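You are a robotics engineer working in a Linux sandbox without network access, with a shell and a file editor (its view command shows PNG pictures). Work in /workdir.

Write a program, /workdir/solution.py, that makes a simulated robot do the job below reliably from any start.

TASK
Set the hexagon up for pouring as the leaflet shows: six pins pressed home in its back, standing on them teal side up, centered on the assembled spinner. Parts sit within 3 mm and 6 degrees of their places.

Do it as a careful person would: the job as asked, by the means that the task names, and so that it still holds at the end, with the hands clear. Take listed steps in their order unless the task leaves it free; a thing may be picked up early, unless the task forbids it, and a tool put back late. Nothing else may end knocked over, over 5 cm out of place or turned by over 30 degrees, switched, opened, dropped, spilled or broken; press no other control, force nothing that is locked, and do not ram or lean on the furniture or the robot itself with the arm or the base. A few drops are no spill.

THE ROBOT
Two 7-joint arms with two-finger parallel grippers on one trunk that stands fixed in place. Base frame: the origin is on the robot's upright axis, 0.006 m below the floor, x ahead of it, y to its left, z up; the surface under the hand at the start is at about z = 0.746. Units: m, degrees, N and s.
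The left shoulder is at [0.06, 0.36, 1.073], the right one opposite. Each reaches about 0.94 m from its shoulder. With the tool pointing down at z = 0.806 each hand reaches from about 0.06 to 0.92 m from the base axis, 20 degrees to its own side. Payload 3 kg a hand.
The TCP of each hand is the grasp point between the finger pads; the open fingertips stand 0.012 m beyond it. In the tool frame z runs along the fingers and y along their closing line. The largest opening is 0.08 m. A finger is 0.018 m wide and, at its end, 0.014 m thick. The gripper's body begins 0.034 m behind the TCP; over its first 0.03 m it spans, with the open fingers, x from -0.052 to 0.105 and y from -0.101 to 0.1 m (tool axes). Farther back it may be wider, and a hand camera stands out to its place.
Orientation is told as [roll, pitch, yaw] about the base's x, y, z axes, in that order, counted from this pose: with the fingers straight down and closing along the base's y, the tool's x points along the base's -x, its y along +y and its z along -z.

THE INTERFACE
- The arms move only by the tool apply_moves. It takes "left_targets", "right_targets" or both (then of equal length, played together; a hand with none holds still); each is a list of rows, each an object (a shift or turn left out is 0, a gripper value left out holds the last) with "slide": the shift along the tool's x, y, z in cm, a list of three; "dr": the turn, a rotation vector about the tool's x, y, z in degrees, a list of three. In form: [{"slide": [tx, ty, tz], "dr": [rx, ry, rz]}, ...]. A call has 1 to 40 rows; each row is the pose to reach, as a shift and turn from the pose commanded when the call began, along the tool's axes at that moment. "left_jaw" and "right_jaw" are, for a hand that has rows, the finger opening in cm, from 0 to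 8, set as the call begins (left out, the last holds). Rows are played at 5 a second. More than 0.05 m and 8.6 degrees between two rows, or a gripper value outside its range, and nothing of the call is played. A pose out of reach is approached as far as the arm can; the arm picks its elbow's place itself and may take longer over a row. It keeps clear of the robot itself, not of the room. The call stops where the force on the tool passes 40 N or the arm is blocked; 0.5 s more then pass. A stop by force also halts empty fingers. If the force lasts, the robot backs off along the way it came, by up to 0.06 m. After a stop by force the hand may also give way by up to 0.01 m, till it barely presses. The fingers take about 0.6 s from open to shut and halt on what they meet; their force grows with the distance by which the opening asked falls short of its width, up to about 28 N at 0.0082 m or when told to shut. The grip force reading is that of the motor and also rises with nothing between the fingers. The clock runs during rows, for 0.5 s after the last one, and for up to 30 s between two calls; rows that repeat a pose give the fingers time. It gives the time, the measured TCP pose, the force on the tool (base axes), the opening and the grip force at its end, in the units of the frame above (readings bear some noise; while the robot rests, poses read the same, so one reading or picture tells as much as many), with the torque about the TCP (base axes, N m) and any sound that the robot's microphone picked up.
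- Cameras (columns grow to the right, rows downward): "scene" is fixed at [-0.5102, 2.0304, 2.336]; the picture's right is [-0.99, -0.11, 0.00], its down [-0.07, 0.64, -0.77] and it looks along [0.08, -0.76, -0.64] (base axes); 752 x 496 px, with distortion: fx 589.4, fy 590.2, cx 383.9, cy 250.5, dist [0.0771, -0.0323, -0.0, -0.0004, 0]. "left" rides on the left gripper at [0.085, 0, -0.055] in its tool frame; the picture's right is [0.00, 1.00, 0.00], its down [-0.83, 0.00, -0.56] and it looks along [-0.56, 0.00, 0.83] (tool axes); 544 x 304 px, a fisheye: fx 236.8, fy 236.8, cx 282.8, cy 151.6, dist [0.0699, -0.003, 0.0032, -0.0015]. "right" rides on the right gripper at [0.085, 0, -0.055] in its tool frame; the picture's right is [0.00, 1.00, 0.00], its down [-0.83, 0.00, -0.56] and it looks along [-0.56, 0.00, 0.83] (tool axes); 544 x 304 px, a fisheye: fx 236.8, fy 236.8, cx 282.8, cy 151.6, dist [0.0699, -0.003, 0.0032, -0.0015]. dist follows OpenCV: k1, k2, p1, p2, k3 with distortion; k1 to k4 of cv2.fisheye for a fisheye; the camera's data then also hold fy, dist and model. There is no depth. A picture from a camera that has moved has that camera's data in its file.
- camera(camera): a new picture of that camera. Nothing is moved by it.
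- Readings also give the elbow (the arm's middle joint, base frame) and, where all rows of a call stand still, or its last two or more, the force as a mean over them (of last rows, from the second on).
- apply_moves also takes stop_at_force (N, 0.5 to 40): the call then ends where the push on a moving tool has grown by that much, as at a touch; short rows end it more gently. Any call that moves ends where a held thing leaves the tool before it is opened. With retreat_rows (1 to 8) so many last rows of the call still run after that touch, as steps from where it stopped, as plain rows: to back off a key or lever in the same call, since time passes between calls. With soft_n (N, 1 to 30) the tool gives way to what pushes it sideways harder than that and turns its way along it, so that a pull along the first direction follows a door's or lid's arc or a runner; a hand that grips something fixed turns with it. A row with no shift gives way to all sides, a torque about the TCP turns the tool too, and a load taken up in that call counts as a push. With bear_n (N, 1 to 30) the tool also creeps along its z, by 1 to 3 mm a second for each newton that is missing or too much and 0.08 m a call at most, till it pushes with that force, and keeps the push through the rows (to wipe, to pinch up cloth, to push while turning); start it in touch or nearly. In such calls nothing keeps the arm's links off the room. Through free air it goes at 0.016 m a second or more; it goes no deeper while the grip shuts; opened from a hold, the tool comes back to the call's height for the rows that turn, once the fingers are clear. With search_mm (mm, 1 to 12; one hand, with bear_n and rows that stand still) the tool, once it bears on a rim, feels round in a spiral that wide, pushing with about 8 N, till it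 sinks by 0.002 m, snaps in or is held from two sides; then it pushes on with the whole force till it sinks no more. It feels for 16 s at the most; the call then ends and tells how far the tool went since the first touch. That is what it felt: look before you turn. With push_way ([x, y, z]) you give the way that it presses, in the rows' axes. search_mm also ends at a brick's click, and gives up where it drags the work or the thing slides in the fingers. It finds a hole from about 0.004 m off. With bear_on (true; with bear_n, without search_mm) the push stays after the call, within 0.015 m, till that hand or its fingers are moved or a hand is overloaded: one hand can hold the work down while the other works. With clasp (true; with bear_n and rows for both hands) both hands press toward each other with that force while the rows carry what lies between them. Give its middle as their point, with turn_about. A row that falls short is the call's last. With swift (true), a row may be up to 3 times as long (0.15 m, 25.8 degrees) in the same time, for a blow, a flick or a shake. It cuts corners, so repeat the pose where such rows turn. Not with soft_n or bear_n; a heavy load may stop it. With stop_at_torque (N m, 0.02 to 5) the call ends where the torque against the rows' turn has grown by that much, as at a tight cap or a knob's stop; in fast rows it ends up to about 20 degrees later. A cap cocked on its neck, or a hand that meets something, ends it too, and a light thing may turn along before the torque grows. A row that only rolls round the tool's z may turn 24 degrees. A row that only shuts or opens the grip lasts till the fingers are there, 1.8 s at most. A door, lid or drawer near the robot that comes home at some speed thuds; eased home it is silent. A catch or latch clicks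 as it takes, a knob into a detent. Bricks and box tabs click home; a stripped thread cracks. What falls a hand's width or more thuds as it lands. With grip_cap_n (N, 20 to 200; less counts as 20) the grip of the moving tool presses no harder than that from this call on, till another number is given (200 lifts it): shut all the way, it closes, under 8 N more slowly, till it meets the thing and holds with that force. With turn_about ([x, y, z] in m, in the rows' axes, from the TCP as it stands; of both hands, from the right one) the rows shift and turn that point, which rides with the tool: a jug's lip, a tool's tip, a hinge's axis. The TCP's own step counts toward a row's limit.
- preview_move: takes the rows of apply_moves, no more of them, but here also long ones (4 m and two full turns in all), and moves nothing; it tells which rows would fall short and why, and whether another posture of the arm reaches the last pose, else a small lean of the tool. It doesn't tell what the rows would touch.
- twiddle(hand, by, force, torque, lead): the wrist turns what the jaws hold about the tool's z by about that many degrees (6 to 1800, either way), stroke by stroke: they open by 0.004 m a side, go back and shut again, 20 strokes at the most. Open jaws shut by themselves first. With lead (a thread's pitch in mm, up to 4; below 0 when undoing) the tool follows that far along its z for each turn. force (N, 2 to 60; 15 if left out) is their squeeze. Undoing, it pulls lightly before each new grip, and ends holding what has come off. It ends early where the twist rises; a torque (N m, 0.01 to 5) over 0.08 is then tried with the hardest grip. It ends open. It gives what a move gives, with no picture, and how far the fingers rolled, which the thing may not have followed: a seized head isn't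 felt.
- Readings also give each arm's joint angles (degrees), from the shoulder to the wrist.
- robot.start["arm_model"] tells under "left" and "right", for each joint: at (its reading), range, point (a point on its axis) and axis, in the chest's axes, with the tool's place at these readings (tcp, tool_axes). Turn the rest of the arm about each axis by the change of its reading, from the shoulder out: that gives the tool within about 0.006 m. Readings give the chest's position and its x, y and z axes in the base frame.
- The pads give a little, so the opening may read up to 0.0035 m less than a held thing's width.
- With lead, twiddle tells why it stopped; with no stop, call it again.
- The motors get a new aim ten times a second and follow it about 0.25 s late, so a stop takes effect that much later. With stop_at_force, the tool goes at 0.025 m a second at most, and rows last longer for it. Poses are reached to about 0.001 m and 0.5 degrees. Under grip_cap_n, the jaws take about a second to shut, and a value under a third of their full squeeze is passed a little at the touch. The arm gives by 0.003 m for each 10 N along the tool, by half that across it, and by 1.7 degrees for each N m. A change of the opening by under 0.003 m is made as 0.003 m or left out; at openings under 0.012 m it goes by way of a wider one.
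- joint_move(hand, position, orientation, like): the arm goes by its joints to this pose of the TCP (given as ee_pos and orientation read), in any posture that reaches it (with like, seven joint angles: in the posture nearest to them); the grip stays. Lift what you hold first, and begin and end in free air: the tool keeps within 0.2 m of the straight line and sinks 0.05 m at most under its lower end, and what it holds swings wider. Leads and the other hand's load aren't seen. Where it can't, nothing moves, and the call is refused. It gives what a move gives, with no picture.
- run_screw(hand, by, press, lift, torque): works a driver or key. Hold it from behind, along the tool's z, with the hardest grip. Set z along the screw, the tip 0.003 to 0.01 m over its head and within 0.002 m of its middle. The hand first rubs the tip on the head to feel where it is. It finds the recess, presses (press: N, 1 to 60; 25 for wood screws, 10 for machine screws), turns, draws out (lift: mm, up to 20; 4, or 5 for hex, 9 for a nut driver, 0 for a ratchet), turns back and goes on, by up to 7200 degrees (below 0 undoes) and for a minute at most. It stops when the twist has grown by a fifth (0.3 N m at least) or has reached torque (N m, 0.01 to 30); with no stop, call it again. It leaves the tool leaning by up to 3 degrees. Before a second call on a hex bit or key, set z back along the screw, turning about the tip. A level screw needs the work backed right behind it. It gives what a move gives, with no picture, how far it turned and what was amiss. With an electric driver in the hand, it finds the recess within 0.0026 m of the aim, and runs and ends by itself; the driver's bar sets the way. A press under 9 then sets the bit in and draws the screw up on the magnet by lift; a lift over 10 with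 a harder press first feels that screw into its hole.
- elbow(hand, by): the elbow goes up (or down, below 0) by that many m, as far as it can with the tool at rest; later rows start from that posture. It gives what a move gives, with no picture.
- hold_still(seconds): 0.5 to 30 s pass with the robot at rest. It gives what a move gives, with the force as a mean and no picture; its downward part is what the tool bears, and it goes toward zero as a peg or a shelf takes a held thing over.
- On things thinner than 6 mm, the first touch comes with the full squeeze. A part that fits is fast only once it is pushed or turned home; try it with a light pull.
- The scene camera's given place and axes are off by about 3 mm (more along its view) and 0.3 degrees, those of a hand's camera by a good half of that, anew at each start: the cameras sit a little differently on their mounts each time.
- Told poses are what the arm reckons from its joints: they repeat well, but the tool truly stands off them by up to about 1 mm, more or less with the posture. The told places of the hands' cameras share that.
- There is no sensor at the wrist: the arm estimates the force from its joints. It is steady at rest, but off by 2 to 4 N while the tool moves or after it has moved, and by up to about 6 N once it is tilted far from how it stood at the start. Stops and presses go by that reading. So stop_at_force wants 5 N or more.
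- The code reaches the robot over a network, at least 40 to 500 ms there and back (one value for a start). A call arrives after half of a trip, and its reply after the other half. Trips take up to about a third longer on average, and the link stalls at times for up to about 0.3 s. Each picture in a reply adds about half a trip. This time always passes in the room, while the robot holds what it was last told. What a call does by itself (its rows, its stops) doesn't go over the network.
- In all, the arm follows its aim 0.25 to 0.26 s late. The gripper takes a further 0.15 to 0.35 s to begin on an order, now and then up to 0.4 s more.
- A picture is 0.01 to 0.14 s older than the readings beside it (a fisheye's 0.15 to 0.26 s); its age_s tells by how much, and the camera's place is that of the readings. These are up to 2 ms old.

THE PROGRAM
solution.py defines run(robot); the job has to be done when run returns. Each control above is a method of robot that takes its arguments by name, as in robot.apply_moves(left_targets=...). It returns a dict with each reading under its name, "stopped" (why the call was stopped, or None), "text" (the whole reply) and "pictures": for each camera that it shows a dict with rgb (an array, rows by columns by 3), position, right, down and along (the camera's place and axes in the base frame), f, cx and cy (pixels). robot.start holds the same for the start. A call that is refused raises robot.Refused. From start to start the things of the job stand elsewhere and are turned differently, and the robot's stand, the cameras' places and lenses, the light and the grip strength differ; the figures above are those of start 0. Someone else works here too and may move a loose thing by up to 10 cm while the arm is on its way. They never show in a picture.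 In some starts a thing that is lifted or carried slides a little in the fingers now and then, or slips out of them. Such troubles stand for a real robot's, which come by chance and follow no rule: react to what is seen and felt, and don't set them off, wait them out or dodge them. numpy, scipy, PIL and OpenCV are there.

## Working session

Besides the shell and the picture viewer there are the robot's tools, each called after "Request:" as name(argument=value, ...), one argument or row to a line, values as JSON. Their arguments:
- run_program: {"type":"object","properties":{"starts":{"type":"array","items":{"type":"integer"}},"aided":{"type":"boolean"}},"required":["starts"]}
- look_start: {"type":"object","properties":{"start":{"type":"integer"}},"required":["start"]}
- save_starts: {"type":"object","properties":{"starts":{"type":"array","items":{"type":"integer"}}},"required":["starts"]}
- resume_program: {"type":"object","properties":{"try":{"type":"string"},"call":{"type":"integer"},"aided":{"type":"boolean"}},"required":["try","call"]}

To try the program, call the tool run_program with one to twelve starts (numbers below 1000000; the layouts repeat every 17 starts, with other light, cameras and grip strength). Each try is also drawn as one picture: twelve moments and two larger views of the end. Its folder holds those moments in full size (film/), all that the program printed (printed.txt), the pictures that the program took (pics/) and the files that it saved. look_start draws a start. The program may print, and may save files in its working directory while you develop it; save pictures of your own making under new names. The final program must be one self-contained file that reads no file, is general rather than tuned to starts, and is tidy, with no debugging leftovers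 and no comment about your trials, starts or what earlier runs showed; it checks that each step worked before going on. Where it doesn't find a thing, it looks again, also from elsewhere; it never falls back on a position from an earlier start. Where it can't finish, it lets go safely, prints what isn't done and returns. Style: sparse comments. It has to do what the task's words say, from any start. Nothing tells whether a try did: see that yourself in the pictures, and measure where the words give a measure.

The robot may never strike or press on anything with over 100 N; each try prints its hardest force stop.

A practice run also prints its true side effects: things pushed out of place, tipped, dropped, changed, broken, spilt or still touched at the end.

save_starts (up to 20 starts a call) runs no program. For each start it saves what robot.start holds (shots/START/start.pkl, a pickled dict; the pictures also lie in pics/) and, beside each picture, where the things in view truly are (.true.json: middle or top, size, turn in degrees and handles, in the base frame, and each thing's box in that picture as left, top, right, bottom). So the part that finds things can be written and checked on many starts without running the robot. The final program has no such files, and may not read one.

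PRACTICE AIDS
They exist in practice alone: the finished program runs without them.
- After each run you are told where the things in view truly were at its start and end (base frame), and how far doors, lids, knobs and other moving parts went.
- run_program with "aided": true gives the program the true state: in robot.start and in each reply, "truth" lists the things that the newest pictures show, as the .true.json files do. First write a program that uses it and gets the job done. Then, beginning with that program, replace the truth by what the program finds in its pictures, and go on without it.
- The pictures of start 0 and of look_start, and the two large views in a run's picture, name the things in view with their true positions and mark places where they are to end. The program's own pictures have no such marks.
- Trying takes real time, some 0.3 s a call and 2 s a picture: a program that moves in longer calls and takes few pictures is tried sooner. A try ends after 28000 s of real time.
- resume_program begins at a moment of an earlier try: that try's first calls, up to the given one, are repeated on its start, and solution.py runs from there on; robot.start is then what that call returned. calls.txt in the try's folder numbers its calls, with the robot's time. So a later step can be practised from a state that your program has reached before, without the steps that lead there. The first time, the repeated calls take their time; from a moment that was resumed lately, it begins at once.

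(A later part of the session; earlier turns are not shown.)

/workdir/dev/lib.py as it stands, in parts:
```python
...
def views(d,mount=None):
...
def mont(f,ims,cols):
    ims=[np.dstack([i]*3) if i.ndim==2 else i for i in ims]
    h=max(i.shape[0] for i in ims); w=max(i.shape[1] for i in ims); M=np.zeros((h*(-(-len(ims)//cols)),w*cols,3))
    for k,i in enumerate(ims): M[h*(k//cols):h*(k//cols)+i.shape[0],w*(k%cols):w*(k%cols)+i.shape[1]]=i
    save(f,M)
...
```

```bash
cd /workdir && cat src/g_spinner.py src/h_stand.py; cat dev/rec.py dev/ex13.py dev/build.sh dev/show.py dev/lib.py dev/ik.py
```

```text
# ---------------------------------------------------------------- the spinner

SEAT = {"disc": 47.2, "platter": 52.0}
LOOSELY = dict(rise=4, tilt=4)


def above_seat(bench, name, part):
    return (part.p[2] - bench.top) / MM - SEAT[name] * bench.scale


def knob_grips(disc):
    return [(disc.at((KNOB - 1.5) * UP), disc.R @ rpy(0, pitch, yaw), 0.1 * abs(pitch))
            for pitch in (0, -20, 20) for yaw in range(0, 360, 20)]


def rim_grips(platter):
    """Pinches across the rim, leaning by about as much as the platter sags in them."""
    grips = []
    for lean, bite, cost in ((9, 8.0, 0), (0, 6.5, 6)):
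        for out in heading(np.arange(0, 360, 15)):
            along = turn(np.cross(UP, out), lean) @ -UP
            c = platter.at(out * (PLATTER_R - PLATTER_WALL / 2 - 0.5) + UP * PLATTER_RIM + along * bite)
            for side in (1, -1):
                R = platter.R @ axes(along, side * np.cross(UP, out))
                grips.append((c - TIPS * R[:, 2], R, cost))
    return grips


def placing(held, R, c):
    """The pose, turned like R, in which a held part lies level with its middle at c."""
    R = levelling(R @ held.R[:, 2]) @ R
    return c - R @ held.p, R


def plan_transfer(bench, name, hands, grips, opening, target):
    """The hand, its grip and its turn at the target that have the most room, with little turning in between."""
    part, best = bench.parts[name], (-np.inf, None)
    spins = vec(0, 30, -30, 60, -60, 90, -90)
    for hand in hands:
        for p, R, cost in grips:
            first = bench.best_pose(hand, [(p, R)], opening, [name], enough=15)[1]
            first -= cost + 0.02 * abs(wrist_turn(hand, p, R)) + 10 * apart(p, SHOULDER[hand])
            if first + 15 > best[0]:
                poses = [placing(part.in_tool((p, R)), turn(UP, a) @ R, target) for a in spins]
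                costs = [0.03 * abs(a) + 0.02 * abs(wrist_turn(hand, *pose)) + 10 * apart(pose[0], SHOULDER[hand])
                         for a, pose in zip(spins, poses)]
                end, second = bench.best_pose(hand, poses, opening, [name, "foot", "disc"], np.array(costs), enough=15)
                if first + second > best[0]:
                    best = first + second, (hand, (p, R), end[1])
    if best[1] is None:
        raise Trouble(f"the {name} can't be got at")
    return best[1]


def look_at_held(bench, hand, held):
    """Measures how a part sits in the hand, where it may have sagged or slid; returns it in the room as well."""
    view = bench.rig.look(hand)
    expected, (p, R) = held.in_room(view.tool), view.tool
    best = expected.fitted([view], (8, 6, 4, 3, 2), **LOOSELY)
    for S in [turn(axis, sign * a) for a in (5, 10, 15) for axis in R.T for sign in (1, -1)]:
        if best.share > 0.75:
            break
        best = max(best, expected.turned(S, p).fitted([view], (8, 6, 4, 3, 2), **LOOSELY), key=lambda part: part.share)
    log("in hand", np.round((best.p - expected.p) / MM, 1), round(tilt_of(best.R[:, 2]), 1), round(best.share, 2), bench.rig.opening(hand))
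    if best.share < 0.5 or not bench.holds(hand):
        raise Trouble("the part is no longer held properly")
    return best.in_tool(view.tool), best


def seat(bench, name, hand, held, R, target):
    """Lines a held part up over its post and lowers it, a little to one side or another if it does not go on."""
    over = target + 0.023 * UP
    for offset in [ORIGIN, *heading(vec(0, 180, 60, 240, 120, 300)) * 1.2 * MM, ORIGIN]:
        for _ in range(4):
            bench.go_exactly(hand, *placing(held, R, over + offset), step=0.01, about=held.p, rest=2)
            held, part = look_at_held(bench, hand, held)
            if norm(part.p - over - offset) < 1.5 * MM and tilt_of(part.R[:, 2]) < 1.2:
                break
        p, R = placing(held, R, target + offset)
        bench.go_exactly(hand, p + 0.021 * UP, R, step=0.005)
        bench.lower(hand, p + 0.009 * UP, force=6)
        held, part = look_at_held(bench, hand, held)
        log("entered?", offset / MM, np.round((part.p - target) / MM, 1), round(tilt_of(part.R[:, 2]), 1))
        if above_seat(bench, name, part) < 14:
            bench.lower(hand, p, force=6)
            return held
    raise Trouble(f"the {name} does not go on")


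def press_hub(bench, name, hand):
    """Presses a part that sticks on its post down, with a fingertip on either side of the knob."""
    part = bench.parts[name]
    yaws, costs = yaws_of(hand, part.p)
    poses = [(part.p + TIPS * UP, down(yaw)) for yaw in yaws]
    pose = bench.best_pose(hand, poses, 0.04, [name, "disc", "foot"], 0.02 * costs, enough=15)[0]
    if pose is None:
        raise Trouble(f"the {name} can't be pressed down")
    bench.fly(hand, pose[0] + 0.025 * UP, pose[1], 0.04, under=0)
    bench.lower(hand, pose[0] - (above_seat(bench, name, part) + 2) * MM * UP, force=10)
    bench.step_by(hand, 0.05 * UP, step=0.015, rest=0)
    bench.parts[name] = part.turned(levelling(part.R[:, 2]), part.p)
    bench.parts[name].p[2] = bench.top + SEAT[name] * MM * bench.scale


def mount(bench, name, base, grips_of, opening, widths):
    """Sets the disc on the foot's spindle, or the platter on the disc's knob."""
    def plan(hands):
        target = at_height(bench.parts[base].p, bench.top + SEAT[name] * MM * bench.scale)
        return target, *plan_transfer(bench, name, hands, grips_of(bench.parts[name]), opening, target)

    pressed = False
    for _ in range(6):
        part = bench.parts[name]
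        on_post = apart(part.p, bench.parts[base].p) < 0.02
        hand = min(HANDS, key=lambda h: apart(part.p, SHOULDER[h]) + 0.12 * (h == "right"))
        if not on_post:
            hand = plan(HANDS)[1]
            bench.refind(base, hand, slant=0)
        part = bench.refind(name, hand, slant=14 * on_post, **LOOSELY if on_post or name == "platter" else {})[0]
        high, tilt = above_seat(bench, name, part), tilt_of(part.R[:, 2])
        log("seated?", name, round(high, 1), round(tilt, 1), np.round((part.p - bench.parts[base].p) / MM, 1))
        if apart(part.p, bench.parts[base].p) < 0.02:
            if abs(high) < 2 and tilt < 2.5:
                return
            if 0 < high < 14 and tilt < 8 and not pressed:
                press_hub(bench, name, hand)
                pressed = True
                continue
        target, hand, grip, R = plan([hand])
        bench.pick(hand, grip, opening, widths, name=name)
        held = part.in_tool(bench.rig.pose(hand))
        height = target[2] + 0.03
        bench.step_by(hand, UP * max(height - part.p[2], 0.02), step=0.008, rest=2)
        held, part = look_at_held(bench, hand, held)
        stops = [(bench.rig.aim[hand][1], part.p), (R, target)]
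        bench.go(hand, [placing(held, Q, at_height(c, height)) for Q, c in stops], step=0.015, about=held.p, rest=0)
        held = seat(bench, name, hand, held, R, target)
        bench.parts[name] = held.in_room(bench.rig.pose(hand))
        bench.release(hand, opening)
        bench.step_by(hand, -0.03 * bench.rig.aim[hand][1][:, 2], step=0.015, rest=0)
    raise Trouble(f"the {name} is not seated")


def mount_disc(bench):
    mount(bench, "disc", "foot", knob_grips, 0.046, (0.02, 0.03))


def mount_platter(bench):
    mount(bench, "platter", "disc", rim_grips, 0.014, (0.0015, 0.009))


# ---------------------------------------------------------------- standing the hexagon up

ACROSS, AHEAD = vec(0, -1, 0), vec(1, 0, 0)
HANDOVER_LEAN = 45
BITE, FINGER = 0.014, 0.014


def roll(bench, hand, by):
    p, R = bench.rig.aim[hand]
    path = [(p, turn(R[:, 2], a) @ R) for a in np.linspace(0, by, int(abs(by) / 6) + 2)[1:]]
    bench.follow(hand, path)


def lift_hexagon(bench):
    """The right hand takes the hexagon by a bar and lifts it; returns it in the tool's frame."""
    panel, platter = bench.refind("hexagon", "right")[0], bench.parts["platter"]
    grips = bar_grips(panel)[1::2]
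    costs = np.array([0.01 * abs(wrist_turn("right", *grip) - 60) + 10 * apart(grip[0], SHOULDER["right"]) for grip in grips])
    grip = bench.best_pose("right", grips, 0.038, ["hexagon"], costs, enough=8)[0]
    if grip is None:
        raise Trouble("the hexagon can't be got at")
    bench.pick("right", grip, 0.038, (0.0125, 0.029), name="hexagon", squeeze=0.011)
    held = panel.in_tool(bench.rig.pose("right"))
    # Where the platter overhangs it, it has to come out sideways first.
    out = unit(at_height(panel.p - platter.p, 0)) * max(0.0, 0.216 * bench.scale - apart(panel.p, platter.p))
    steps = [0.006 * UP, 0.006 * UP + out, 0.09 * UP + out]
    bench.go("right", [(grip[0] + d, grip[1]) for d in steps], step=0.012, rest=0)
    return held


def turn_over(bench, held):
    """The left hand takes the hexagon by the far edge and rolls it teal side up; returns its face in that hand."""
    rig, mm = bench.rig, MM * bench.scale
    middle, lean = vec(0.51, 0, bench.top + 0.19), turn(ACROSS, HANDOVER_LEAN)
    inside = held.at(-THICK / 2 * UP)
    level = axes(-UP, AHEAD)
    bench.go("right", [(middle - R @ inside, R) for R in (level, lean @ level)], step=0.02, about=inside)
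    p = middle - ACROSS * (APOTHEM * mm - BITE + TIPS)
    bench.fly("left", p - 0.07 * ACROSS, axes(ACROSS, UP), 0.05, rest=0)
    roll(bench, "left", HANDOVER_LEAN - 90)
    R = lean @ axes(ACROSS, AHEAD)
    bench.go_exactly("left", p - 0.025 * ACROSS, R, step=0.02)
    if not bench.holds("right") or bench.lower("left", p) > 3 * MM:
        raise Trouble("the left hand can't get at the hexagon's edge")
    if not 0.006 < bench.shut("left", (p, R), squeeze=0.004) < 0.02:
        bench.release("left", 0.05)
        raise Trouble("the left hand missed the hexagon's edge")
    back = held.in_room(rig.pose("right"))
    face = Part(SHAPES["face"], back.at(-THICK * UP), back.R @ np.diag([1, -1, -1]), bench.scale).in_tool(rig.pose("left"))
    bench.release("right", 0.04)
    bench.step_by("right", -0.03 * rig.aim["right"][1][:, 2], step=0.01, rest=0)
    bench.step_by("right", 0.1 * ACROSS - 0.06 * rig.aim["right"][1][:, 2], rest=0)
    del bench.parts["hexagon"]
    bench.go("right", [(middle + 0.22 * ACROSS + 0.12 * UP, down(0))], rest=0)
    roll(bench, "left", 180 - HANDOVER_LEAN)
    return face


def measure_face(bench, face):
    """Looks with the right hand at how the hexagon sits in the left one."""
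    expected, views = face.in_room(bench.rig.pose("left")), []
    for d in (-0.035, 0.025):
        bench.go("right", [eye(expected.p + d * AHEAD, 0.21, 0, 0)], jaw=0.08, rest=2)
        views.append(bench.rig.look("right"))
    bench.go("right", [PARK["right"]], rest=0)
    guesses = [expected, Plan(views, expected.p[2]).search(expected.shape, bench.scale)]
    seen = max((guess.fitted(views, (10, 7, 5, 3, 2), rise=5, tilt=5) for guess in guesses), key=lambda part: part.share)
    log("face in hand", np.round((seen.p - expected.p) / MM, 1), np.round(seen.R[:, 2], 3), round(wrap(bearing(seen.R[:, 0]), 60), 1), round(seen.share, 2))
    REC.tr("panel"), log(seen.at(-THICK / 2 * UP))
    if seen.share < 0.55 or not bench.holds("left"):
        raise Trouble("the hexagon is not in the left hand")
    return seen.in_tool(bench.rig.pose("left"))


def setting_down(bench, face, way):
    """The left hand's poses: with the far pins on the platter, with the near edge on its lower finger, and clear."""
    platter, mm = bench.parts["platter"], MM * bench.scale
    axis = np.cross(UP, way)
    p, R = placing(face, axes(way, -axis), platter.p + (THICK + STILT) * mm * UP)
    stood = face.in_room((p, R))
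    pivot = platter.p + way * (((stood.at(HOLE_PLACES) - platter.p) @ way).max() + 5.8 * mm)
    near = face.R @ BAR_WAYS[(BAR_WAYS @ face.R[2]).argmin()]
    edge = (APOTHEM * mm + near @ face.p) / near[2]
    contact = vec(0, -0.025 * np.sign(R[2, 1]), edge)
    S, steep = turn(axis, 15), turn(axis, 45) @ R
    drop = (TIPS - edge + FINGER) * np.sqrt(0.5) + 1.5 * MM - STILT * mm
    q = at_height(p + edge * R[:, 2], platter.p[2] + STILT * mm + max(drop, 0)) - steep @ contact
    log("bite", round((TIPS - edge) / MM, 1), "drop", round(drop / MM, 1))
    return [(pivot + S @ (p - pivot), S @ R), (q, steep), (q - (max(drop, 0) + 1.5 * MM) * way, steep)], contact


def set_down(bench, face):
    """The gripper is too wide to lay the hexagon level: it tips it on to its far pins, then lets it slide off a finger."""
    rig, platter = bench.rig, bench.parts["platter"]
    for swing in (50, 35, 65, 20, 80):
        way = heading(bearing(platter.p - SHOULDER["left"]) - swing)
        poses, contact = setting_down(bench, face, way)
        if all(in_reach("left", *pose) for pose in poses) and bench.hand_clearance(poses, 0.05, ["platter", "disc", "foot"]).min() > 10:
            break
    else:
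        raise Trouble("there is no room to set the hexagon down")
    (p, R), tipped, clear = poses
    bench.go("left", [(p + 0.06 * UP, R)], step=0.02, rest=0)
    bench.go_exactly("left", p + 0.012 * UP, R, step=0.01)
    bench.lower("left", p)
    bench.parts["face"] = Part(face.shape, platter.p + (THICK + STILT) * MM * bench.scale * UP,
                               face.in_room(placing(face, R, ORIGIN)).R, bench.scale)
    snap("tilted")
    bench.release("left", 0.028)
    snap("28")
    rig.grip("left", 0.05)
    snap("50")
    bench.go("left", [tipped], step=0.005, about=contact)
    snap("tipped")
    bench.go("left", [clear], step=0.003)
    snap("clear")
    bench.step_by("left", -0.04 * clear[1][:, 2], step=0.006, rest=0)
    bench.step_by("left", 0.06 * UP, rest=0)
    snap("away")


def nudge(bench, face, off):
    """Pushes on one of the hexagon's sides with shut fingertips, to take out most of the offset."""
    sides = sorted(BAR_WAYS @ face.R.T, key=lambda side: -side @ off)
    for side in unit(np.array(sides[:2]) * vec(1, 1, 0)):
        p = face.p + side * (APOTHEM * MM * bench.scale + 9.3 * MM)
        poses = [(p, axes(-UP, sign * side)) for sign in (-1, 1)]
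        for hand in sorted(HANDS, key=lambda h: apart(p, SHOULDER[h]) + 0.12 * (h == "right")):
            costs = np.array([0.01 * abs(wrist_turn(hand, *pose)) for pose in poses])
            pose = bench.best_pose(hand, [(q + 0.005 * side, R) for q, R in poses], 0, ["face"], costs, enough=10)[0]
            if pose:
                bench.work_with(hand)
                bench.fly(hand, pose[0] + 0.025 * UP, pose[1], jaw=0, under=0)
                bench.go_exactly(hand, *pose, step=0.008)
                bench.lower(hand, p - side * (side @ off))
                bench.step_by(hand, 0.006 * side, step=0.004, rest=0)
                bench.step_by(hand, 0.04 * UP, step=0.02, rest=0)
                face.p = face.p - side * (side @ off)
                return
    raise Trouble("the hexagon's side can't be got at")


def centre_hexagon(bench):
    for _ in range(8):
        platter = bench.parts["platter"]
        hand = min(HANDS, key=lambda h: apart(platter.p, SHOULDER[h]) + 0.12 * (h == "right"))
        face, views = bench.refind("face", hand, slant=0, reaches=(10, 7, 5, 3, 2), **LOOSELY)
        rim = Part(SHAPES["rim"], platter.at(PLATTER_RIM * UP), platter.R, bench.scale).fitted(views)
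        if rim.share > 0.5:
            platter.p = at_height(rim.p, platter.p[2])
        off = at_height(face.p - platter.p, 0)
        high = (face.p[2] - platter.p[2]) / MM - (THICK + STILT) * bench.scale
        log("centred?", np.round(off / MM, 1), round(high, 1), round(tilt_of(face.R[:, 2]), 1), round(face.share, 2), "rim", round(rim.share, 2), platter.p)
        REC.tr("panel"), REC.tr("platter")
        if norm(off) < 1.3 * MM:
            if abs(high) > 3 or tilt_of(face.R[:, 2]) > 3:
                raise Trouble("the hexagon does not stand level on its pins")
            return
        nudge(bench, face, off)
    raise Trouble("the hexagon is not centred")


def stand_hexagon(bench):
    if "face" not in bench.parts:
        bench.refind("platter", "left", slant=0)
        face = turn_over(bench, lift_hexagon(bench))
        set_down(bench, measure_face(bench, face))
    centre_hexagon(bench)


import pickle as _pickle, traceback as _tb, builtins as _b
class Recorder:
    def __init__(s, robot):
        s._r=robot; s.start=robot.start; s.Refused=robot.Refused; s.n=0; s.t=0; s.truth=robot.start.get('truth',[]); s.f=open('rec.pkl','wb'); s._dump('start',{},robot.start)
    def _dump(s,name,kw,r):
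        if isinstance(r,dict):
            r=dict(r)
            if r.get('pictures'): r['pictures']={c:{**p,'rgb':cv2.imencode('.png',p['rgb'])[1]} for c,p in r['pictures'].items()} if name in('camera','start') else None
        _pickle.dump((name,kw,r),s.f); s.f.flush()
    def __getattr__(s,name):
        def call(**kw):
            s.n+=1
            try: r=getattr(s._r,name)(**kw)
            except s.Refused as e:
                s._dump(name,kw,'REFUSED '+str(e)); log('REFUSED',name,e); raise
            s._dump(name,kw,r); s.t=r.get('time',s.t)
            if name=='camera': s.truth=r.get('truth',[])
            if r.get('stopped'): log('   stopped:',r['stopped'][:150])
            for l in r['text'].split('\n'):
                if name!='camera' and ('sound' in l or 'out of reach' in l) and 'snap' not in l: log('   text:',l[:200])
            return r
        return call
    def tr(s,name,near=None,say=True):
        L=[t for t in s.truth if t['name'].endswith(name) and 'centre' in t]
        if near is not None: L.sort(key=lambda t:np.linalg.norm(np.array(t['centre'])-near))
        if L:
            if say: log('   TRUTH',name,L[0]['centre'],L[0].get('yaw'),L[0].get('tilt'),L[0].get('foot_top_z'))
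            return L[0]
_logf=open('log.txt','w') if __name__!='__offline__' else None
REC=None
np.set_printoptions(suppress=True,linewidth=200,precision=4)
def log(*a): _b.print('[%d %.0fs]'%(REC.n,REC.t) if REC else '',*a,file=_logf,flush=True)
def checkpoint(bench,tag):
    d={k:v for k,v in bench.__dict__.items() if k not in('rig','parts','pins')}
    d['parts']={n:([k for k,s in SHAPES.items() if s is p.shape][0],p.p,p.R,p.scale) for n,p in bench.parts.items()}
    d['pins']=[(p.c,p.n,p.scale,p.miss) for p in bench.pins]; d['mount']=bench.rig.mount; d['call']=REC.n
    d['at']=np.r_[bench.rig.pose('left')[0],bench.rig.pose('right')[0],REC.t]
    _pickle.dump(d,open('state_%s.pkl'%tag,'wb')); log('CHECKPOINT',tag)
def restore(bench,blob):
    import base64; d=_pickle.loads(base64.b64decode(blob))
    bench.rig.mount=d.pop('mount'); bench.parts={n:Part(SHAPES[v[0]],*v[1:]) for n,v in d.pop('parts').items()}; bench.pins=[Pin(*p) for p in d.pop('pins')]
    bench.__dict__.update(d)
def snap(tag):
    pass

def run(robot):
    global REC
    REC=Recorder(robot); bench=Bench(REC)
    try:
        for step in (Bench.survey,set_pins,mount_disc,mount_platter):
            for i in range(6):
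                try: step(bench); break
                except Trouble as e: log('TROUBLE',e); bench.recover()
            else: return
            for h in HANDS: bench.park(h)
            checkpoint(bench,step.__name__)
    except Exception: log(_tb.format_exc())
cd /workdir; cat src/*.py dev/rec.py dev/$1.py > solution.py; python3 -m pyflakes solution.py 2>/dev/null; python3 -m py_compile solution.py
import sys
exec(open('/workdir/dev/lib.py').read())
d=sys.argv[1]; R=records(d)
for rng in sys.argv[2:]:
    h={'l':'left','r':'right'}[rng[0]]; a,b=map(int,rng[1:].split('-'))
    for n in range(a,b+1):
        name,kw,r=R[n]
        if name=='camera': print(n,'camera',kw['camera']); continue
        if not isinstance(r,dict) or h+'_ee_pos' not in r: print(n,name,str(r)[:200]); continue
        T=kw.get(h+'_targets')
        print(n,len(T) if T else '-',np.round(T[-1]['slide'],2) if T else '',{k:round(v,2) for k,v in kw.items() if 'targets' not in k},r[h+'_ee_pos'],r[h+'_orientation'],'F',r[h+'_wrist_force'],'op',r[h+'_opening'],r[h+'_gripper_force'],(r['stopped'] or '')[:90], 'SNAP'*('snap' in r['text']))
    print()
import sys,pickle,glob,os,time,json
for f in sorted(glob.glob('/workdir/src/*.py')): exec(compile(open(f).read(),f,'exec'))
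def records(d):
    f=open(d+'/rec.pkl','rb'); out=[]
    while True:
        try: name,kw,r=pickle.load(f)
        except (EOFError,pickle.UnpicklingError): return out
        if isinstance(r,dict) and r.get('pictures'):
            for p in r['pictures'].values(): p['rgb']=cv2.imdecode(p['rgb'],1)
        out.append((name,kw,r))
def views(d,mount=None):
    out=[]; last=None
    for n,(name,kw,r) in enumerate(records(d)):
        if isinstance(r,dict) and 'left_ee_pos' in r: last=r
        if name=='camera' and kw['camera']!='scene':
            h=kw['camera']; v=View(r['pictures'][h],np.zeros(6) if mount is None else mount[h])
            v.hand=h; v.tool=(vec(*last[h+'_ee_pos']),rpy(*last[h+'_orientation'])); v.opening=last[h+'_opening']; v.truth=r.get('truth',[]); v.n=n
            if 'mask_fingers' in globals(): mask_fingers(v)
            out.append(v)
    return out
def truth(V,name):
    for v in V:
        for t in v.truth:
            if t['name'].endswith(name) and 'centre' in t: return t
def save(f,im): cv2.imwrite(f,np.ascontiguousarray(np.clip(im,0,255).astype(np.uint8)[:,:,::-1]))
def mont(f,ims,cols):
    ims=[np.dstack([i]*3) if i.ndim==2 else i for i in ims]
    h=max(i.shape[0] for i in ims); w=max(i.shape[1] for i in ims); M=np.zeros((h*(-(-len(ims)//cols)),w*cols,3))
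    for k,i in enumerate(ims): M[h*(k//cols):h*(k//cols)+i.shape[0],w*(k%cols):w*(k%cols)+i.shape[1]]=i
    save(f,M)
def crop(v,P,r=30,z=5,im=None):
    uv=v.project(P); a=(np.arange(2*r*z)+.5)/z-r; A,B=np.meshgrid(a+uv[0],a+uv[1])
    return cv2.remap(v.rgb if im is None else im.astype(np.float32),A.astype(np.float32),B.astype(np.float32),cv2.INTER_CUBIC)
np.set_printoptions(suppress=True,linewidth=200,precision=3)
exec(open('/workdir/dev/lib.py').read())
S=pickle.load(open('/workdir/shots/0/start.pkl','rb')); AM=S['arm_model']; CH=vec(0,0,1.073)
def fk(h,q):
    m=AM[h]; R=np.eye(3); t=np.zeros(3); ax=[]; pt=[]
    for i in range(7):
        a=R@vec(*m['axis'][i]); p=R@vec(*m['point'][i])+t; ax.append(a); pt.append(p+CH)
        Q=turn(a,q[i]-m['at'][i]); R=Q@R; t=Q@(t-p)+p
    return R@vec(*m['tcp'])+t+CH, R@np.array(m['tool_axes']).T, np.array(ax), np.array(pt)
def ik(h,q,p,R,it=12):
    lo,hi=np.array(AM[h]['range']).T; mid=(lo+hi)/2; q=np.array(q,float)
    for _ in range(it):
        P,Q,ax,pt=fk(h,q); e=np.r_[p-P,0.3*Rotation.from_matrix(R@Q.T).as_rotvec()]
        J=np.vstack([np.cross(ax,P-pt).T,0.3*ax.T]); Ji=J.T@np.linalg.inv(J@J.T+1e-4*np.eye(6))
        g=-((q-mid)/(hi-lo)*2)**7*0.03; g[[0,2]]-=0.0001*q[[0,2]]
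        q=np.clip(q+np.degrees(Ji@e+(np.eye(7)-Ji@J)@g),lo,hi)
    P,Q,_,pt=fk(h,q); return q,norm(p-P)*1000+angle_between(R,Q),pt[3]
class G(Rig):
    def __init__(s): s.aim=dict(PARK)
Q0={'left':[-5,-25,-15,148,-6,57,-25],'right':[-30,-26,0,149,0,57,-29]}
def trace(h,poses):
    g=G(); q=ik(h,Q0[h],*PARK[h],60)[0]; out=[]; lo,hi=np.array(AM[h]['range']).T; worst=99; err=0
    for pose in poses:
        for p,R in g.line(h,*pose): q,e,el=ik(h,q,p,R,6); worst=min(worst,np.minimum(q-lo,hi-q).min()); err=max(err,e)
        g.aim[h]=pose; out.append(np.round(q).astype(int).tolist())
    return round(worst),round(err,1),out
if __name__=='__main__':
    print(AM['right']['range'],AM['right']['axis'][6])
    for c in (vec(0.5,0,0.95),vec(0.55,0,0.95)):
      for phi in (-90,-70):
        for beta in (0,30,45,60):
            way=heading(phi); fwd=heading(phi+90); T=turn(way,beta)
            L=T@axes(way,fwd); Lf=axes(way,-fwd); pl=c-0.083*way
            print(c,phi,beta,'L',trace('left',[(pl,L),(pl,Lf)]))
            for s in (1,-1): print('      R',s,trace('right',[(c+0.072*way,axes(-UP,-s*fwd)),(c+0.072*way,T@axes(-UP,-s*fwd))]))
```

```bash
cd /workdir && grep -n "TROUBLE\|CHECKPOINT\|stopped\|examined\|text:" runs/020_start24/log.txt | head -70; echo; tail -20 runs/020_start0/log.txt
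```

```text
1:[27 64s] CHECKPOINT survey
6:[51 111s] examined left [ 0.4381 -0.221   0.7543] (array([ 0.436 , -0.2234,  0.7523]), array([ 0.9702, -0.2423,  0.    ]), 0.01)
8:[66 139s] examined left [ 0.5059 -0.0357  0.7523] (array([ 0.5061, -0.036 ,  0.7523]), array([0.6922, 0.7217, 0.    ]), 0.02)
20:[104 217s] examined left [ 0.5212 -0.2483  0.7543] (array([ 0.5185, -0.2496,  0.7523]), array([-0.2503,  0.9682,  0.    ]), 0.02)
32:[142 284s] examined right [ 0.47   -0.3078  0.7543] (array([ 0.4789, -0.3005,  0.7655]), array([-0., -0., -1.]), 0.01)
35:[153 303s]    stopped: stopped in row 4 (right hand): the force on the tool changed by as much as was asked; the commanded pose now lies on the row's line, as far along as t
43:[167 330s]    stopped: stopped in row 4 (right hand): the force on the tool changed by as much as was asked; the commanded pose now lies on the row's line, as far along as t
58:[195 383s]    stopped: stopped in row 4 (right hand): the force on the tool changed by as much as was asked; the commanded pose now lies on the row's line, as far along as t
68:[222 429s] examined right [ 0.5964 -0.3657  0.7543] (array([ 0.595 , -0.3684,  0.7523]), array([ 0.601 , -0.7992,  0.    ]), 0.07)
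70:[238 464s] examined left [ 0.5059 -0.0357  0.7523] (array([ 0.5056, -0.0354,  0.7548]), array([0.7749, 0.6306, 0.0428]), 0.02)
81:[275 537s] examined left [0.4696 0.1979 0.7543] (array([0.4632, 0.2018, 0.7523]), array([-0.4417, -0.8972,  0.    ]), 0.01)
83:[290 570s] examined left [ 0.5059 -0.0357  0.7523] (array([ 0.5061, -0.0336,  0.7523]), array([-0.8769,  0.4806,  0.    ]), 0.01)
97:[331 645s] examined left [0.7045 0.1954 0.7543] None
98:[335 651s] examined left [ 0.4403 -0.1734  0.7523] (array([ 0.4405, -0.1731,  0.7551]), array([-0.546 , -0.8377,  0.0142]), 0.02)
100:[350 687s] examined left [ 0.5059 -0.0357  0.7523] (array([ 0.511 , -0.0276,  0.7551]), array([0.5158, 0.8559, 0.0375]), 0.02)
112:[387 756s] examined right [ 0.6474 -0.2775  0.7543] (array([ 0.6477, -0.2771,  0.757 ]), array([-0.9819, -0.1893,  0.    ]), 0.03)
114:[395 773s]    stopped: stopped in row 7 (right hand): the force on the tool changed by as much as was asked; the commanded pose now lies on the row's line, as far along as t
115:[403 790s] examined left [ 0.5059 -0.0357  0.7523] (array([ 0.5051, -0.0354,  0.7523]), array([-0.8192,  0.5734,  0.    ]), 0.01)
127:[440 858s] examined right [ 0.7875 -0.2559  0.7543] (array([ 0.7976, -0.2577,  0.7441]), array([-0.9419, -0.3358,  0.    ]), 0.03)
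128:[444 862s] examined right [ 0.6501 -0.3095  0.757 ] (array([ 0.6511, -0.3095,  0.7573]), array([-0.872 ,  0.4894,  0.    ]), 0.02)
129:[448 867s] examined right [ 0.7976 -0.2577  0.7441] (array([ 0.7962, -0.2576,  0.7474]), array([-0.933 , -0.3411,  0.1151]), 0.03)
130:[452 872s] examined right [ 0.6511 -0.3095  0.7573] (array([ 0.6509, -0.3096,  0.7573]), array([-0.8751,  0.484 ,  0.    ]), 0.02)
131:[456 876s] examined right [ 0.7962 -0.2576  0.7474] (array([ 0.7971, -0.2575,  0.7441]), array([-0.9378, -0.3473,  0.    ]), 0.03)
132:[460 881s] examined right [ 0.6509 -0.3096  0.7573] (array([ 0.6511, -0.3093,  0.7573]), array([-0.8761,  0.4822,  0.    ]), 0.02)
133:[464 887s] examined right [ 0.7971 -0.2575  0.7441] (array([ 0.7969, -0.2576,  0.7441]), array([-0.9324, -0.3614,  0.    ]), 0.03)
134:[468 891s] examined right [ 0.6511 -0.3093  0.7573] (array([ 0.6508, -0.3094,  0.7573]), array([-0.8736,  0.4867,  0.    ]), 0.02)
135:[472 897s] examined right [ 0.7969 -0.2576  0.7441] (array([ 0.7969, -0.2574,  0.7466]), array([-0.9351, -0.3366,  0.1106]), 0.03)
136:[476 901s] examined right [ 0.6508 -0.3094  0.7573] (array([ 0.651 , -0.3094,  0.7573]), array([-0.8763,  0.4818,  0.    ]), 0.02)
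137:[480 906s] examined right [ 0.7969 -0.2574  0.7466] (array([ 0.7973, -0.2573,  0.7441]), array([-0.9406, -0.3396,  0.    ]), 0.03)
138:[484 911s] examined right [ 0.651  -0.3094  0.7573] (array([ 0.651 , -0.3095,  0.7573]), array([-0.8746,  0.4848,  0.    ]), 0.02)
139:[488 916s] examined right [ 0.7973 -0.2573  0.7441] (array([ 0.7969, -0.2574,  0.7441]), array([-0.9423, -0.3348,  0.    ]), 0.03)
140:[492 920s] examined right [ 0.651  -0.3095  0.7573] (array([ 0.6508, -0.3094,  0.7573]), array([-0.8783,  0.478 ,  0.    ]), 0.02)
141:[496 926s] examined right [ 0.7969 -0.2574  0.7441] (array([ 0.7965, -0.2575,  0.7468]), array([-0.9393, -0.3294,  0.0964]), 0.03)
142:[500 930s] examined right [ 0.6508 -0.3094  0.7573] (array([ 0.651 , -0.3094,  0.7573]), array([-0.875 ,  0.4841,  0.    ]), 0.02)
143:[504 935s] examined right [ 0.7965 -0.2575  0.7468] (array([ 0.7963, -0.2577,  0.7471]), array([ 0.9308,  0.3531, -0.0943]), 0.03)
144:[508 940s] examined right [ 0.651  -0.3094  0.7573] (array([ 0.6511, -0.3094,  0.7573]), array([-0.8739,  0.486 ,  0.    ]), 0.02)
145:[512 944s] examined right [ 0.7963 -0.2577  0.7471] (array([ 0.796 , -0.2575,  0.7478]), array([-0.9287, -0.3494,  0.124 ]), 0.03)
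146:[516 949s] examined right [ 0.6511 -0.3094  0.7573] (array([ 0.6509, -0.3093,  0.7573]), array([-0.8744,  0.4852,  0.    ]), 0.02)
147:[520 954s] examined right [ 0.796  -0.2575  0.7478] (array([ 0.797 , -0.2576,  0.7466]), array([-0.9306, -0.3428,  0.1284]), 0.03)
148:[524 958s] examined right [ 0.6509 -0.3093  0.7573] (array([ 0.6509, -0.3094,  0.7573]), array([-0.8718,  0.4899,  0.    ]), 0.02)
149:[528 964s] examined right [ 0.797  -0.2576  0.7466] (array([ 0.7968, -0.2574,  0.7441]), array([-0.9465, -0.3228,  0.    ]), 0.03)
150:[532 969s] examined right [ 0.6509 -0.3094  0.7573] (array([ 0.6509, -0.3095,  0.7573]), array([-0.8752,  0.4838,  0.    ]), 0.02)
151:[536 973s] examined right [ 0.7968 -0.2574  0.7441] (array([ 0.7971, -0.2575,  0.7441]), array([-0.9422, -0.3352,  0.    ]), 0.03)
152:[540 978s] examined right [ 0.6509 -0.3095  0.7573] (array([ 0.651 , -0.3094,  0.7573]), array([-0.875 ,  0.4841,  0.    ]), 0.02)
153:[544 983s] examined right [ 0.7971 -0.2575  0.7441] (array([ 0.7968, -0.2575,  0.7468]), array([-0.938 , -0.334 ,  0.0934]), 0.03)
154:[544 983s] TROUBLE not all six pins are home
160:[558 1007s] examined right [ 0.651  -0.3094  0.7573] (array([ 0.6509, -0.3095,  0.7565]), array([-0.8746,  0.4849,  0.    ]), 0.02)
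161:[562 1012s] examined right [ 0.7968 -0.2575  0.7468] (array([ 0.7972, -0.2574,  0.7441]), array([-0.9408, -0.3389,  0.    ]), 0.03)
162:[566 1016s] examined right [ 0.6509 -0.3095  0.7565] (array([ 0.6509, -0.3095,  0.7565]), array([-0.8716,  0.4901,  0.    ]), 0.02)
163:[570 1021s] examined right [ 0.7972 -0.2574  0.7441] (array([ 0.7977, -0.2574,  0.7441]), array([-0.9385, -0.3453,  0.    ]), 0.03)
164:[574 1025s] examined right [ 0.6509 -0.3095  0.7565] (array([ 0.6509, -0.3094,  0.7565]), array([-0.8727,  0.4883,  0.    ]), 0.02)
165:[578 1030s] examined right [ 0.7977 -0.2574  0.7441] (array([ 0.7973, -0.2575,  0.7441]), array([-0.9403, -0.3403,  0.    ]), 0.03)
166:[582 1035s] examined right [ 0.6509 -0.3094  0.7565] (array([ 0.6509, -0.3095,  0.7565]), array([-0.8739,  0.4861,  0.    ]), 0.02)
167:[586 1040s] examined right [ 0.7973 -0.2575  0.7441] (array([ 0.7965, -0.2576,  0.7469]), array([-0.9367, -0.3441,  0.0642]), 0.03)
168:[590 1044s] examined right [ 0.6509 -0.3095  0.7565] (array([ 0.6511, -0.3094,  0.7565]), array([-0.8717,  0.4901,  0.    ]), 0.02)
169:[594 1049s] examined right [ 0.7965 -0.2576  0.7469] (array([ 0.7967, -0.2576,  0.7469]), array([-0.9348, -0.3367,  0.1132]), 0.03)
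170:[598 1053s] examined right [ 0.6511 -0.3094  0.7565] (array([ 0.651 , -0.3094,  0.7565]), array([-0.872 ,  0.4894,  0.    ]), 0.02)
171:[602 1058s] examined right [ 0.7967 -0.2576  0.7469] (array([ 0.7965, -0.2576,  0.7471]), array([-0.9348, -0.3321,  0.1256]), 0.03)
172:[606 1063s] examined right [ 0.651  -0.3094  0.7565] (array([ 0.651 , -0.3095,  0.7565]), array([-0.876 ,  0.4823,  0.    ]), 0.02)
173:[610 1068s] examined right [ 0.7965 -0.2576  0.7471] (array([ 0.7968, -0.2574,  0.7441]), array([-0.942 , -0.3357,  0.    ]), 0.03)
174:[614 1072s] examined right [ 0.651  -0.3095  0.7565] (array([ 0.6508, -0.3095,  0.7565]), array([-0.8733,  0.4873,  0.    ]), 0.02)
175:[618 1077s] examined right [ 0.7968 -0.2574  0.7441] (array([ 0.7967, -0.2575,  0.7468]), array([-0.9349, -0.3412,  0.0976]), 0.03)
176:[622 1082s] examined right [ 0.6508 -0.3095  0.7565] (array([ 0.6509, -0.3094,  0.7565]), array([-0.8718,  0.4898,  0.    ]), 0.02)
177:[626 1086s] examined right [ 0.7967 -0.2575  0.7468] (array([ 0.7961, -0.2576,  0.7471]), array([-0.9347, -0.344 ,  0.0897]), 0.03)
178:[630 1091s] examined right [ 0.6509 -0.3094  0.7565] (array([ 0.6511, -0.3095,  0.7565]), array([-0.8716,  0.4903,  0.    ]), 0.02)
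179:[634 1096s] examined right [ 0.7961 -0.2576  0.7471] (array([ 0.7969, -0.2576,  0.7441]), array([-0.9417, -0.3364,  0.    ]), 0.03)
180:[638 1100s] examined right [ 0.6511 -0.3095  0.7565] (array([ 0.6507, -0.3094,  0.7565]), array([-0.8731,  0.4876,  0.    ]), 0.02)
181:[642 1106s] examined right [ 0.7969 -0.2576  0.7441] (array([ 0.7967, -0.2576,  0.7467]), array([-0.9389, -0.3281,  0.1037]), 0.03)
182:[646 1110s] examined right [ 0.6507 -0.3094  0.7565] (array([ 0.6509, -0.3095,  0.7565]), array([-0.8735,  0.4869,  0.    ]), 0.02)
183:[650 1115s] examined right [ 0.7967 -0.2576  0.7467] (array([ 0.796 , -0.2577,  0.7476]), array([-0.9289, -0.3437,  0.1377]), 0.03)


During handling of the above exception, another exception occurred:

Traceback (most recent call last):
  File "solution.py", line 1786, in run
    except Trouble as e: log('TROUBLE',e); bench.recover()
                                           ~~~~~~~~~~~~~^^
  File "solution.py", line 904, in recover
    self.park(hand)
    ~~~~~~~~~^^^^^^
  File "solution.py", line 836, in park
    self.go(hand, [(at_height(p, max(p[2], self.top + 0.19)), R), PARK[hand]], rest=0)
    ~~~~~~~^^^^^^^^^^^^^^^^^^^^^^^^^^^^^^^^^^^^^^^^^^^^^^^^^^^^^^^^^^^^^^^^^^^^^^^^^^^
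  File "solution.py", line 809, in go
    self.follow(hand, path + path[-1:] * rest, jaw)
    ~~~~~~~~~~~^^^^^^^^^^^^^^^^^^^^^^^^^^^^^^^^^^^^
  File "solution.py", line 803, in follow
    raise Trouble(f"the {hand} hand was stopped: {stopped}")
<run_path>.Trouble: the left hand was stopped: out of reach
```

```bash
cd /workdir && sed -n 96,127p runs/020_start24/log.txt | cut -c1-220; ls runs/020_start24 runs/020_start24/film | head -40; cat runs/020_start24/printed.txt | head; python3 dev/show.py runs/020_start24 r388-402
```

```text
[323 629s]    push 10.5 -1.3 [-0.1 -0.1 19.2] True
[331 645s] examined left [0.7045 0.1954 0.7543] None
[335 651s] examined left [ 0.4403 -0.1734  0.7523] (array([ 0.4405, -0.1731,  0.7551]), array([-0.546 , -0.8377,  0.0142]), 0.02)
[340 664s] gripped left 0.0116
[350 687s] examined left [ 0.5059 -0.0357  0.7523] (array([ 0.511 , -0.0276,  0.7551]), array([0.5158, 0.8559, 0.0375]), 0.02)
[355 698s] gripped left 0.0003
[362 713s] handover [ 1.5 -0.2  1.8] [0.03 0.01 1.  ] 0.27
[366 720s] gripped right 0.0125
[372 734s] hover [-0.4 -0.9 -0.8] [-0.   -0.02  1.  ] 0.18 hex [ 1.3  1.3 -0.2] 0.9
[374 738s] short 2.2 [-0.2 -1.8  7.4]
[375 739s]    push 0.0 4.1 [-1.7 -2.3 12.4] False
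[376 741s]    push 1.5 3.5 [-2.4 -2.4 14.7] False
[377 742s]    push 3.0 2.6 [-3.3 -2.9 17.2] False
[378 743s]    push 4.5 2.2 [-2.  -2.1 19.1] False
[379 744s]    push 6.0 0.4 [-2.  -1.8 17.8] False
[380 745s]    push 7.5 -1.0 [-1.8 -1.4 16.8] True
[387 756s] examined right [ 0.6474 -0.2775  0.7543] (array([ 0.6477, -0.2771,  0.757 ]), array([-0.9819, -0.1893,  0.    ]), 0.03)
[392 766s] gripped right 0.0192
[395 773s]    stopped: stopped in row 7 (right hand): the force on the tool changed by as much as was asked; the commanded pose now lies on the row's line, as far along as t
[403 790s] examined left [ 0.5059 -0.0357  0.7523] (array([ 0.5051, -0.0354,  0.7523]), array([-0.8192,  0.5734,  0.    ]), 0.01)
[407 798s] gripped left 0.0006
[414 814s] handover [-0.1 -0.   1.8] [0.01 0.02 1.  ] 0.21
[418 821s] gripped right 0.0124
[424 836s] hover [ 1.  -1.2 -0.5] [-0.03  0.01  1.  ] 0.06 hex [-0.1  0.9  0.3] 0.92
[427 840s] short 1.8 [-0.3 -1.4  6.5]
[428 842s]    push 0.0 3.6 [-1.7 -1.5 11.1] False
[429 843s]    push 1.5 3.1 [ 0.2 -0.5 13.4] False
[430 844s]    push 3.0 2.7 [-0.2 -0.5 14.9] False
[431 845s]    push 4.5 1.9 [-0.8 -0.6 17.2] False
[432 846s]    push 6.0 0.1 [-0.7 -0.2 15.7] False
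[433 848s]    push 7.5 -1.1 [-1.6 -0.4 16.6] True
[440 858s] examined right [ 0.7875 -0.2559  0.7543] (array([ 0.7976, -0.2577,  0.7441]), array([-0.9419, -0.3358,  0.    ]), 0.03)
runs/020_start24:
calls.txt
film
film.png
log.txt
pics
printed.txt
rec.pkl
solution.py
state_survey.pkl

runs/020_start24/film:
00_0s.png
01_64s.png
02_122s.png
03_198s.png
04_318s.png
05_494s.png
06_796s.png
07_981s.png
08_1206s.png
09_1484s.png
10_1823s.png
11_2133s.png
388 12 [4.12 4.06 1.9 ] {'right_jaw': 2.76} [0.6468, -0.2774, 0.7998] [-0.1, -0.2, 56.0] F [1.6, -0.4, 0.9] op 0.0275 0.1  
389 4 [0. 0. 2.] {} [0.6472, -0.2775, 0.7798] [0.0, -0.2, 55.9] F [1.2, -0.5, 1.9] op 0.0275 0.0  
390 2 [-0.06  0.02 -0.  ] {} [0.6477, -0.2766, 0.7797] [0.2, 0.3, 55.9] F [0.6, -0.6, 1.4] op 0.0275 0.1  
391 6 [0.  0.  1.6] {'stop_at_force': 8} [0.6479, -0.2766, 0.7638] [0.2, 0.3, 55.9] F [1.5, -0.7, 3.0] op 0.0275 0.0  
392 5 [0. 0. 0.] {'right_jaw': 0.0} [0.6478, -0.2767, 0.7638] [0.2, 0.3, 55.9] F [1.5, -0.7, 3.0] op 0.0192 30.0  
393 4 [ 0.  0. -3.] {} [0.6475, -0.2767, 0.7938] [0.2, 0.3, 55.9] F [0.8, -1.4, 0.3] op 0.0192 29.8  
394 11 [-12.07  25.27   1.38] {} [0.5054, -0.035, 0.7793] [0.0, 0.2, 10.8] F [-0.6, -0.7, 1.1] op 0.0192 30.3  
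395 7 [0. 0. 2.] {'stop_at_force': 6} [0.5056, -0.035, 0.7597] [0.0, 0.2, 10.8] F [1.4, -1.5, 3.0] op 0.0192 30.1 stopped in row 7 (right hand): the force on the tool changed by as much as was asked; the  
396 2 [0. 0. 0.] {} [0.5057, -0.035, 0.7597] [0.0, 0.2, 10.8] F [1.4, -1.6, 2.9] op 0.0192 30.8  
397 4 [0. 0. 0.] {'right_jaw': 3.72} [0.5057, -0.035, 0.7597] [0.0, 0.2, 10.8] F [1.5, -1.6, 2.9] op 0.0372 0.1  
398 4 [ 0.01 -0.   -4.  ] {} [0.506, -0.0355, 0.7991] [0.0, 0.2, 10.8] F [1.8, -1.2, 0.1] op 0.0372 0.1  
399 20 [ 20.3  -49.59 -24.96] {} [0.4011, -0.5588, 1.0504] [0.1, 0.0, 0.1] F [1.7, -0.3, 0.1] op 0.0372 0.0  
400 -  {'left_jaw': 5.0} [0.4011, -0.5589, 1.0504] [0.1, 0.0, 0.0] F [1.1, -0.5, 0.3] op 0.0372 0.1  
401 camera left
402 -  {'left_jaw': 5.0} [0.401, -0.5589, 1.0504] [0.1, 0.0, 0.0] F [1.2, -0.3, 0.1] op 0.0372 0.1  
```

```bash
cd /workdir && cat > dev/w1.py <<'E'
exec(open('/workdir/dev/lib.py').read())
V=views('runs/020_start24')
ims=[v.rgb for v in V if v.n in (385,387,438,440,442,444)]
mont('m.png',ims,2)
for v in V:
    if v.n in (387,444): print(v.n,[(t['name'],t.get('centre')) for t in v.truth])
E
python3 dev/w1.py
```

```text
387 [('spinner foot', [0.618, 0.035, 0.767]), ('small turntable disc', [0.441, 0.067, 0.768]), ('round drip platter', [0.594, 0.343, 0.768]), ('small hexagon panel', [0.675, -0.267, 0.755]), ('jumbo pin', [0.647, -0.186, 0.767]), ('jumbo pin', [0.591, -0.251, 0.767]), ('jumbo pin', [0.801, -0.256, 0.745]), ('jumbo pin', [0.654, -0.311, 0.757]), ('jumbo pin', [0.643, -0.278, 0.757]), ('jumbo pin', [0.731, -0.202, 0.767]), ('spinner kit board', [0.579, 0.032, 0.753]), ('rumpled yellow t-shirt', [0.711, 0.595, 0.774]), ('spinner leaflet', [0.893, 0.066, 0.871])]
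444 [('spinner foot', [0.618, 0.035, 0.767]), ('small turntable disc', [0.441, 0.067, 0.768]), ('round drip platter', [0.594, 0.343, 0.768]), ('small hexagon panel', [0.676, -0.267, 0.755]), ('jumbo pin', [0.648, -0.186, 0.767]), ('jumbo pin', [0.592, -0.251, 0.767]), ('jumbo pin', [0.801, -0.256, 0.745]), ('jumbo pin', [0.655, -0.311, 0.757]), ('jumbo pin', [0.62, -0.332, 0.767]), ('jumbo pin', [0.732, -0.202, 0.767]), ('spinner kit board', [0.579, 0.032, 0.753]), ('rumpled yellow t-shirt', [0.711, 0.595, 0.774])]
```

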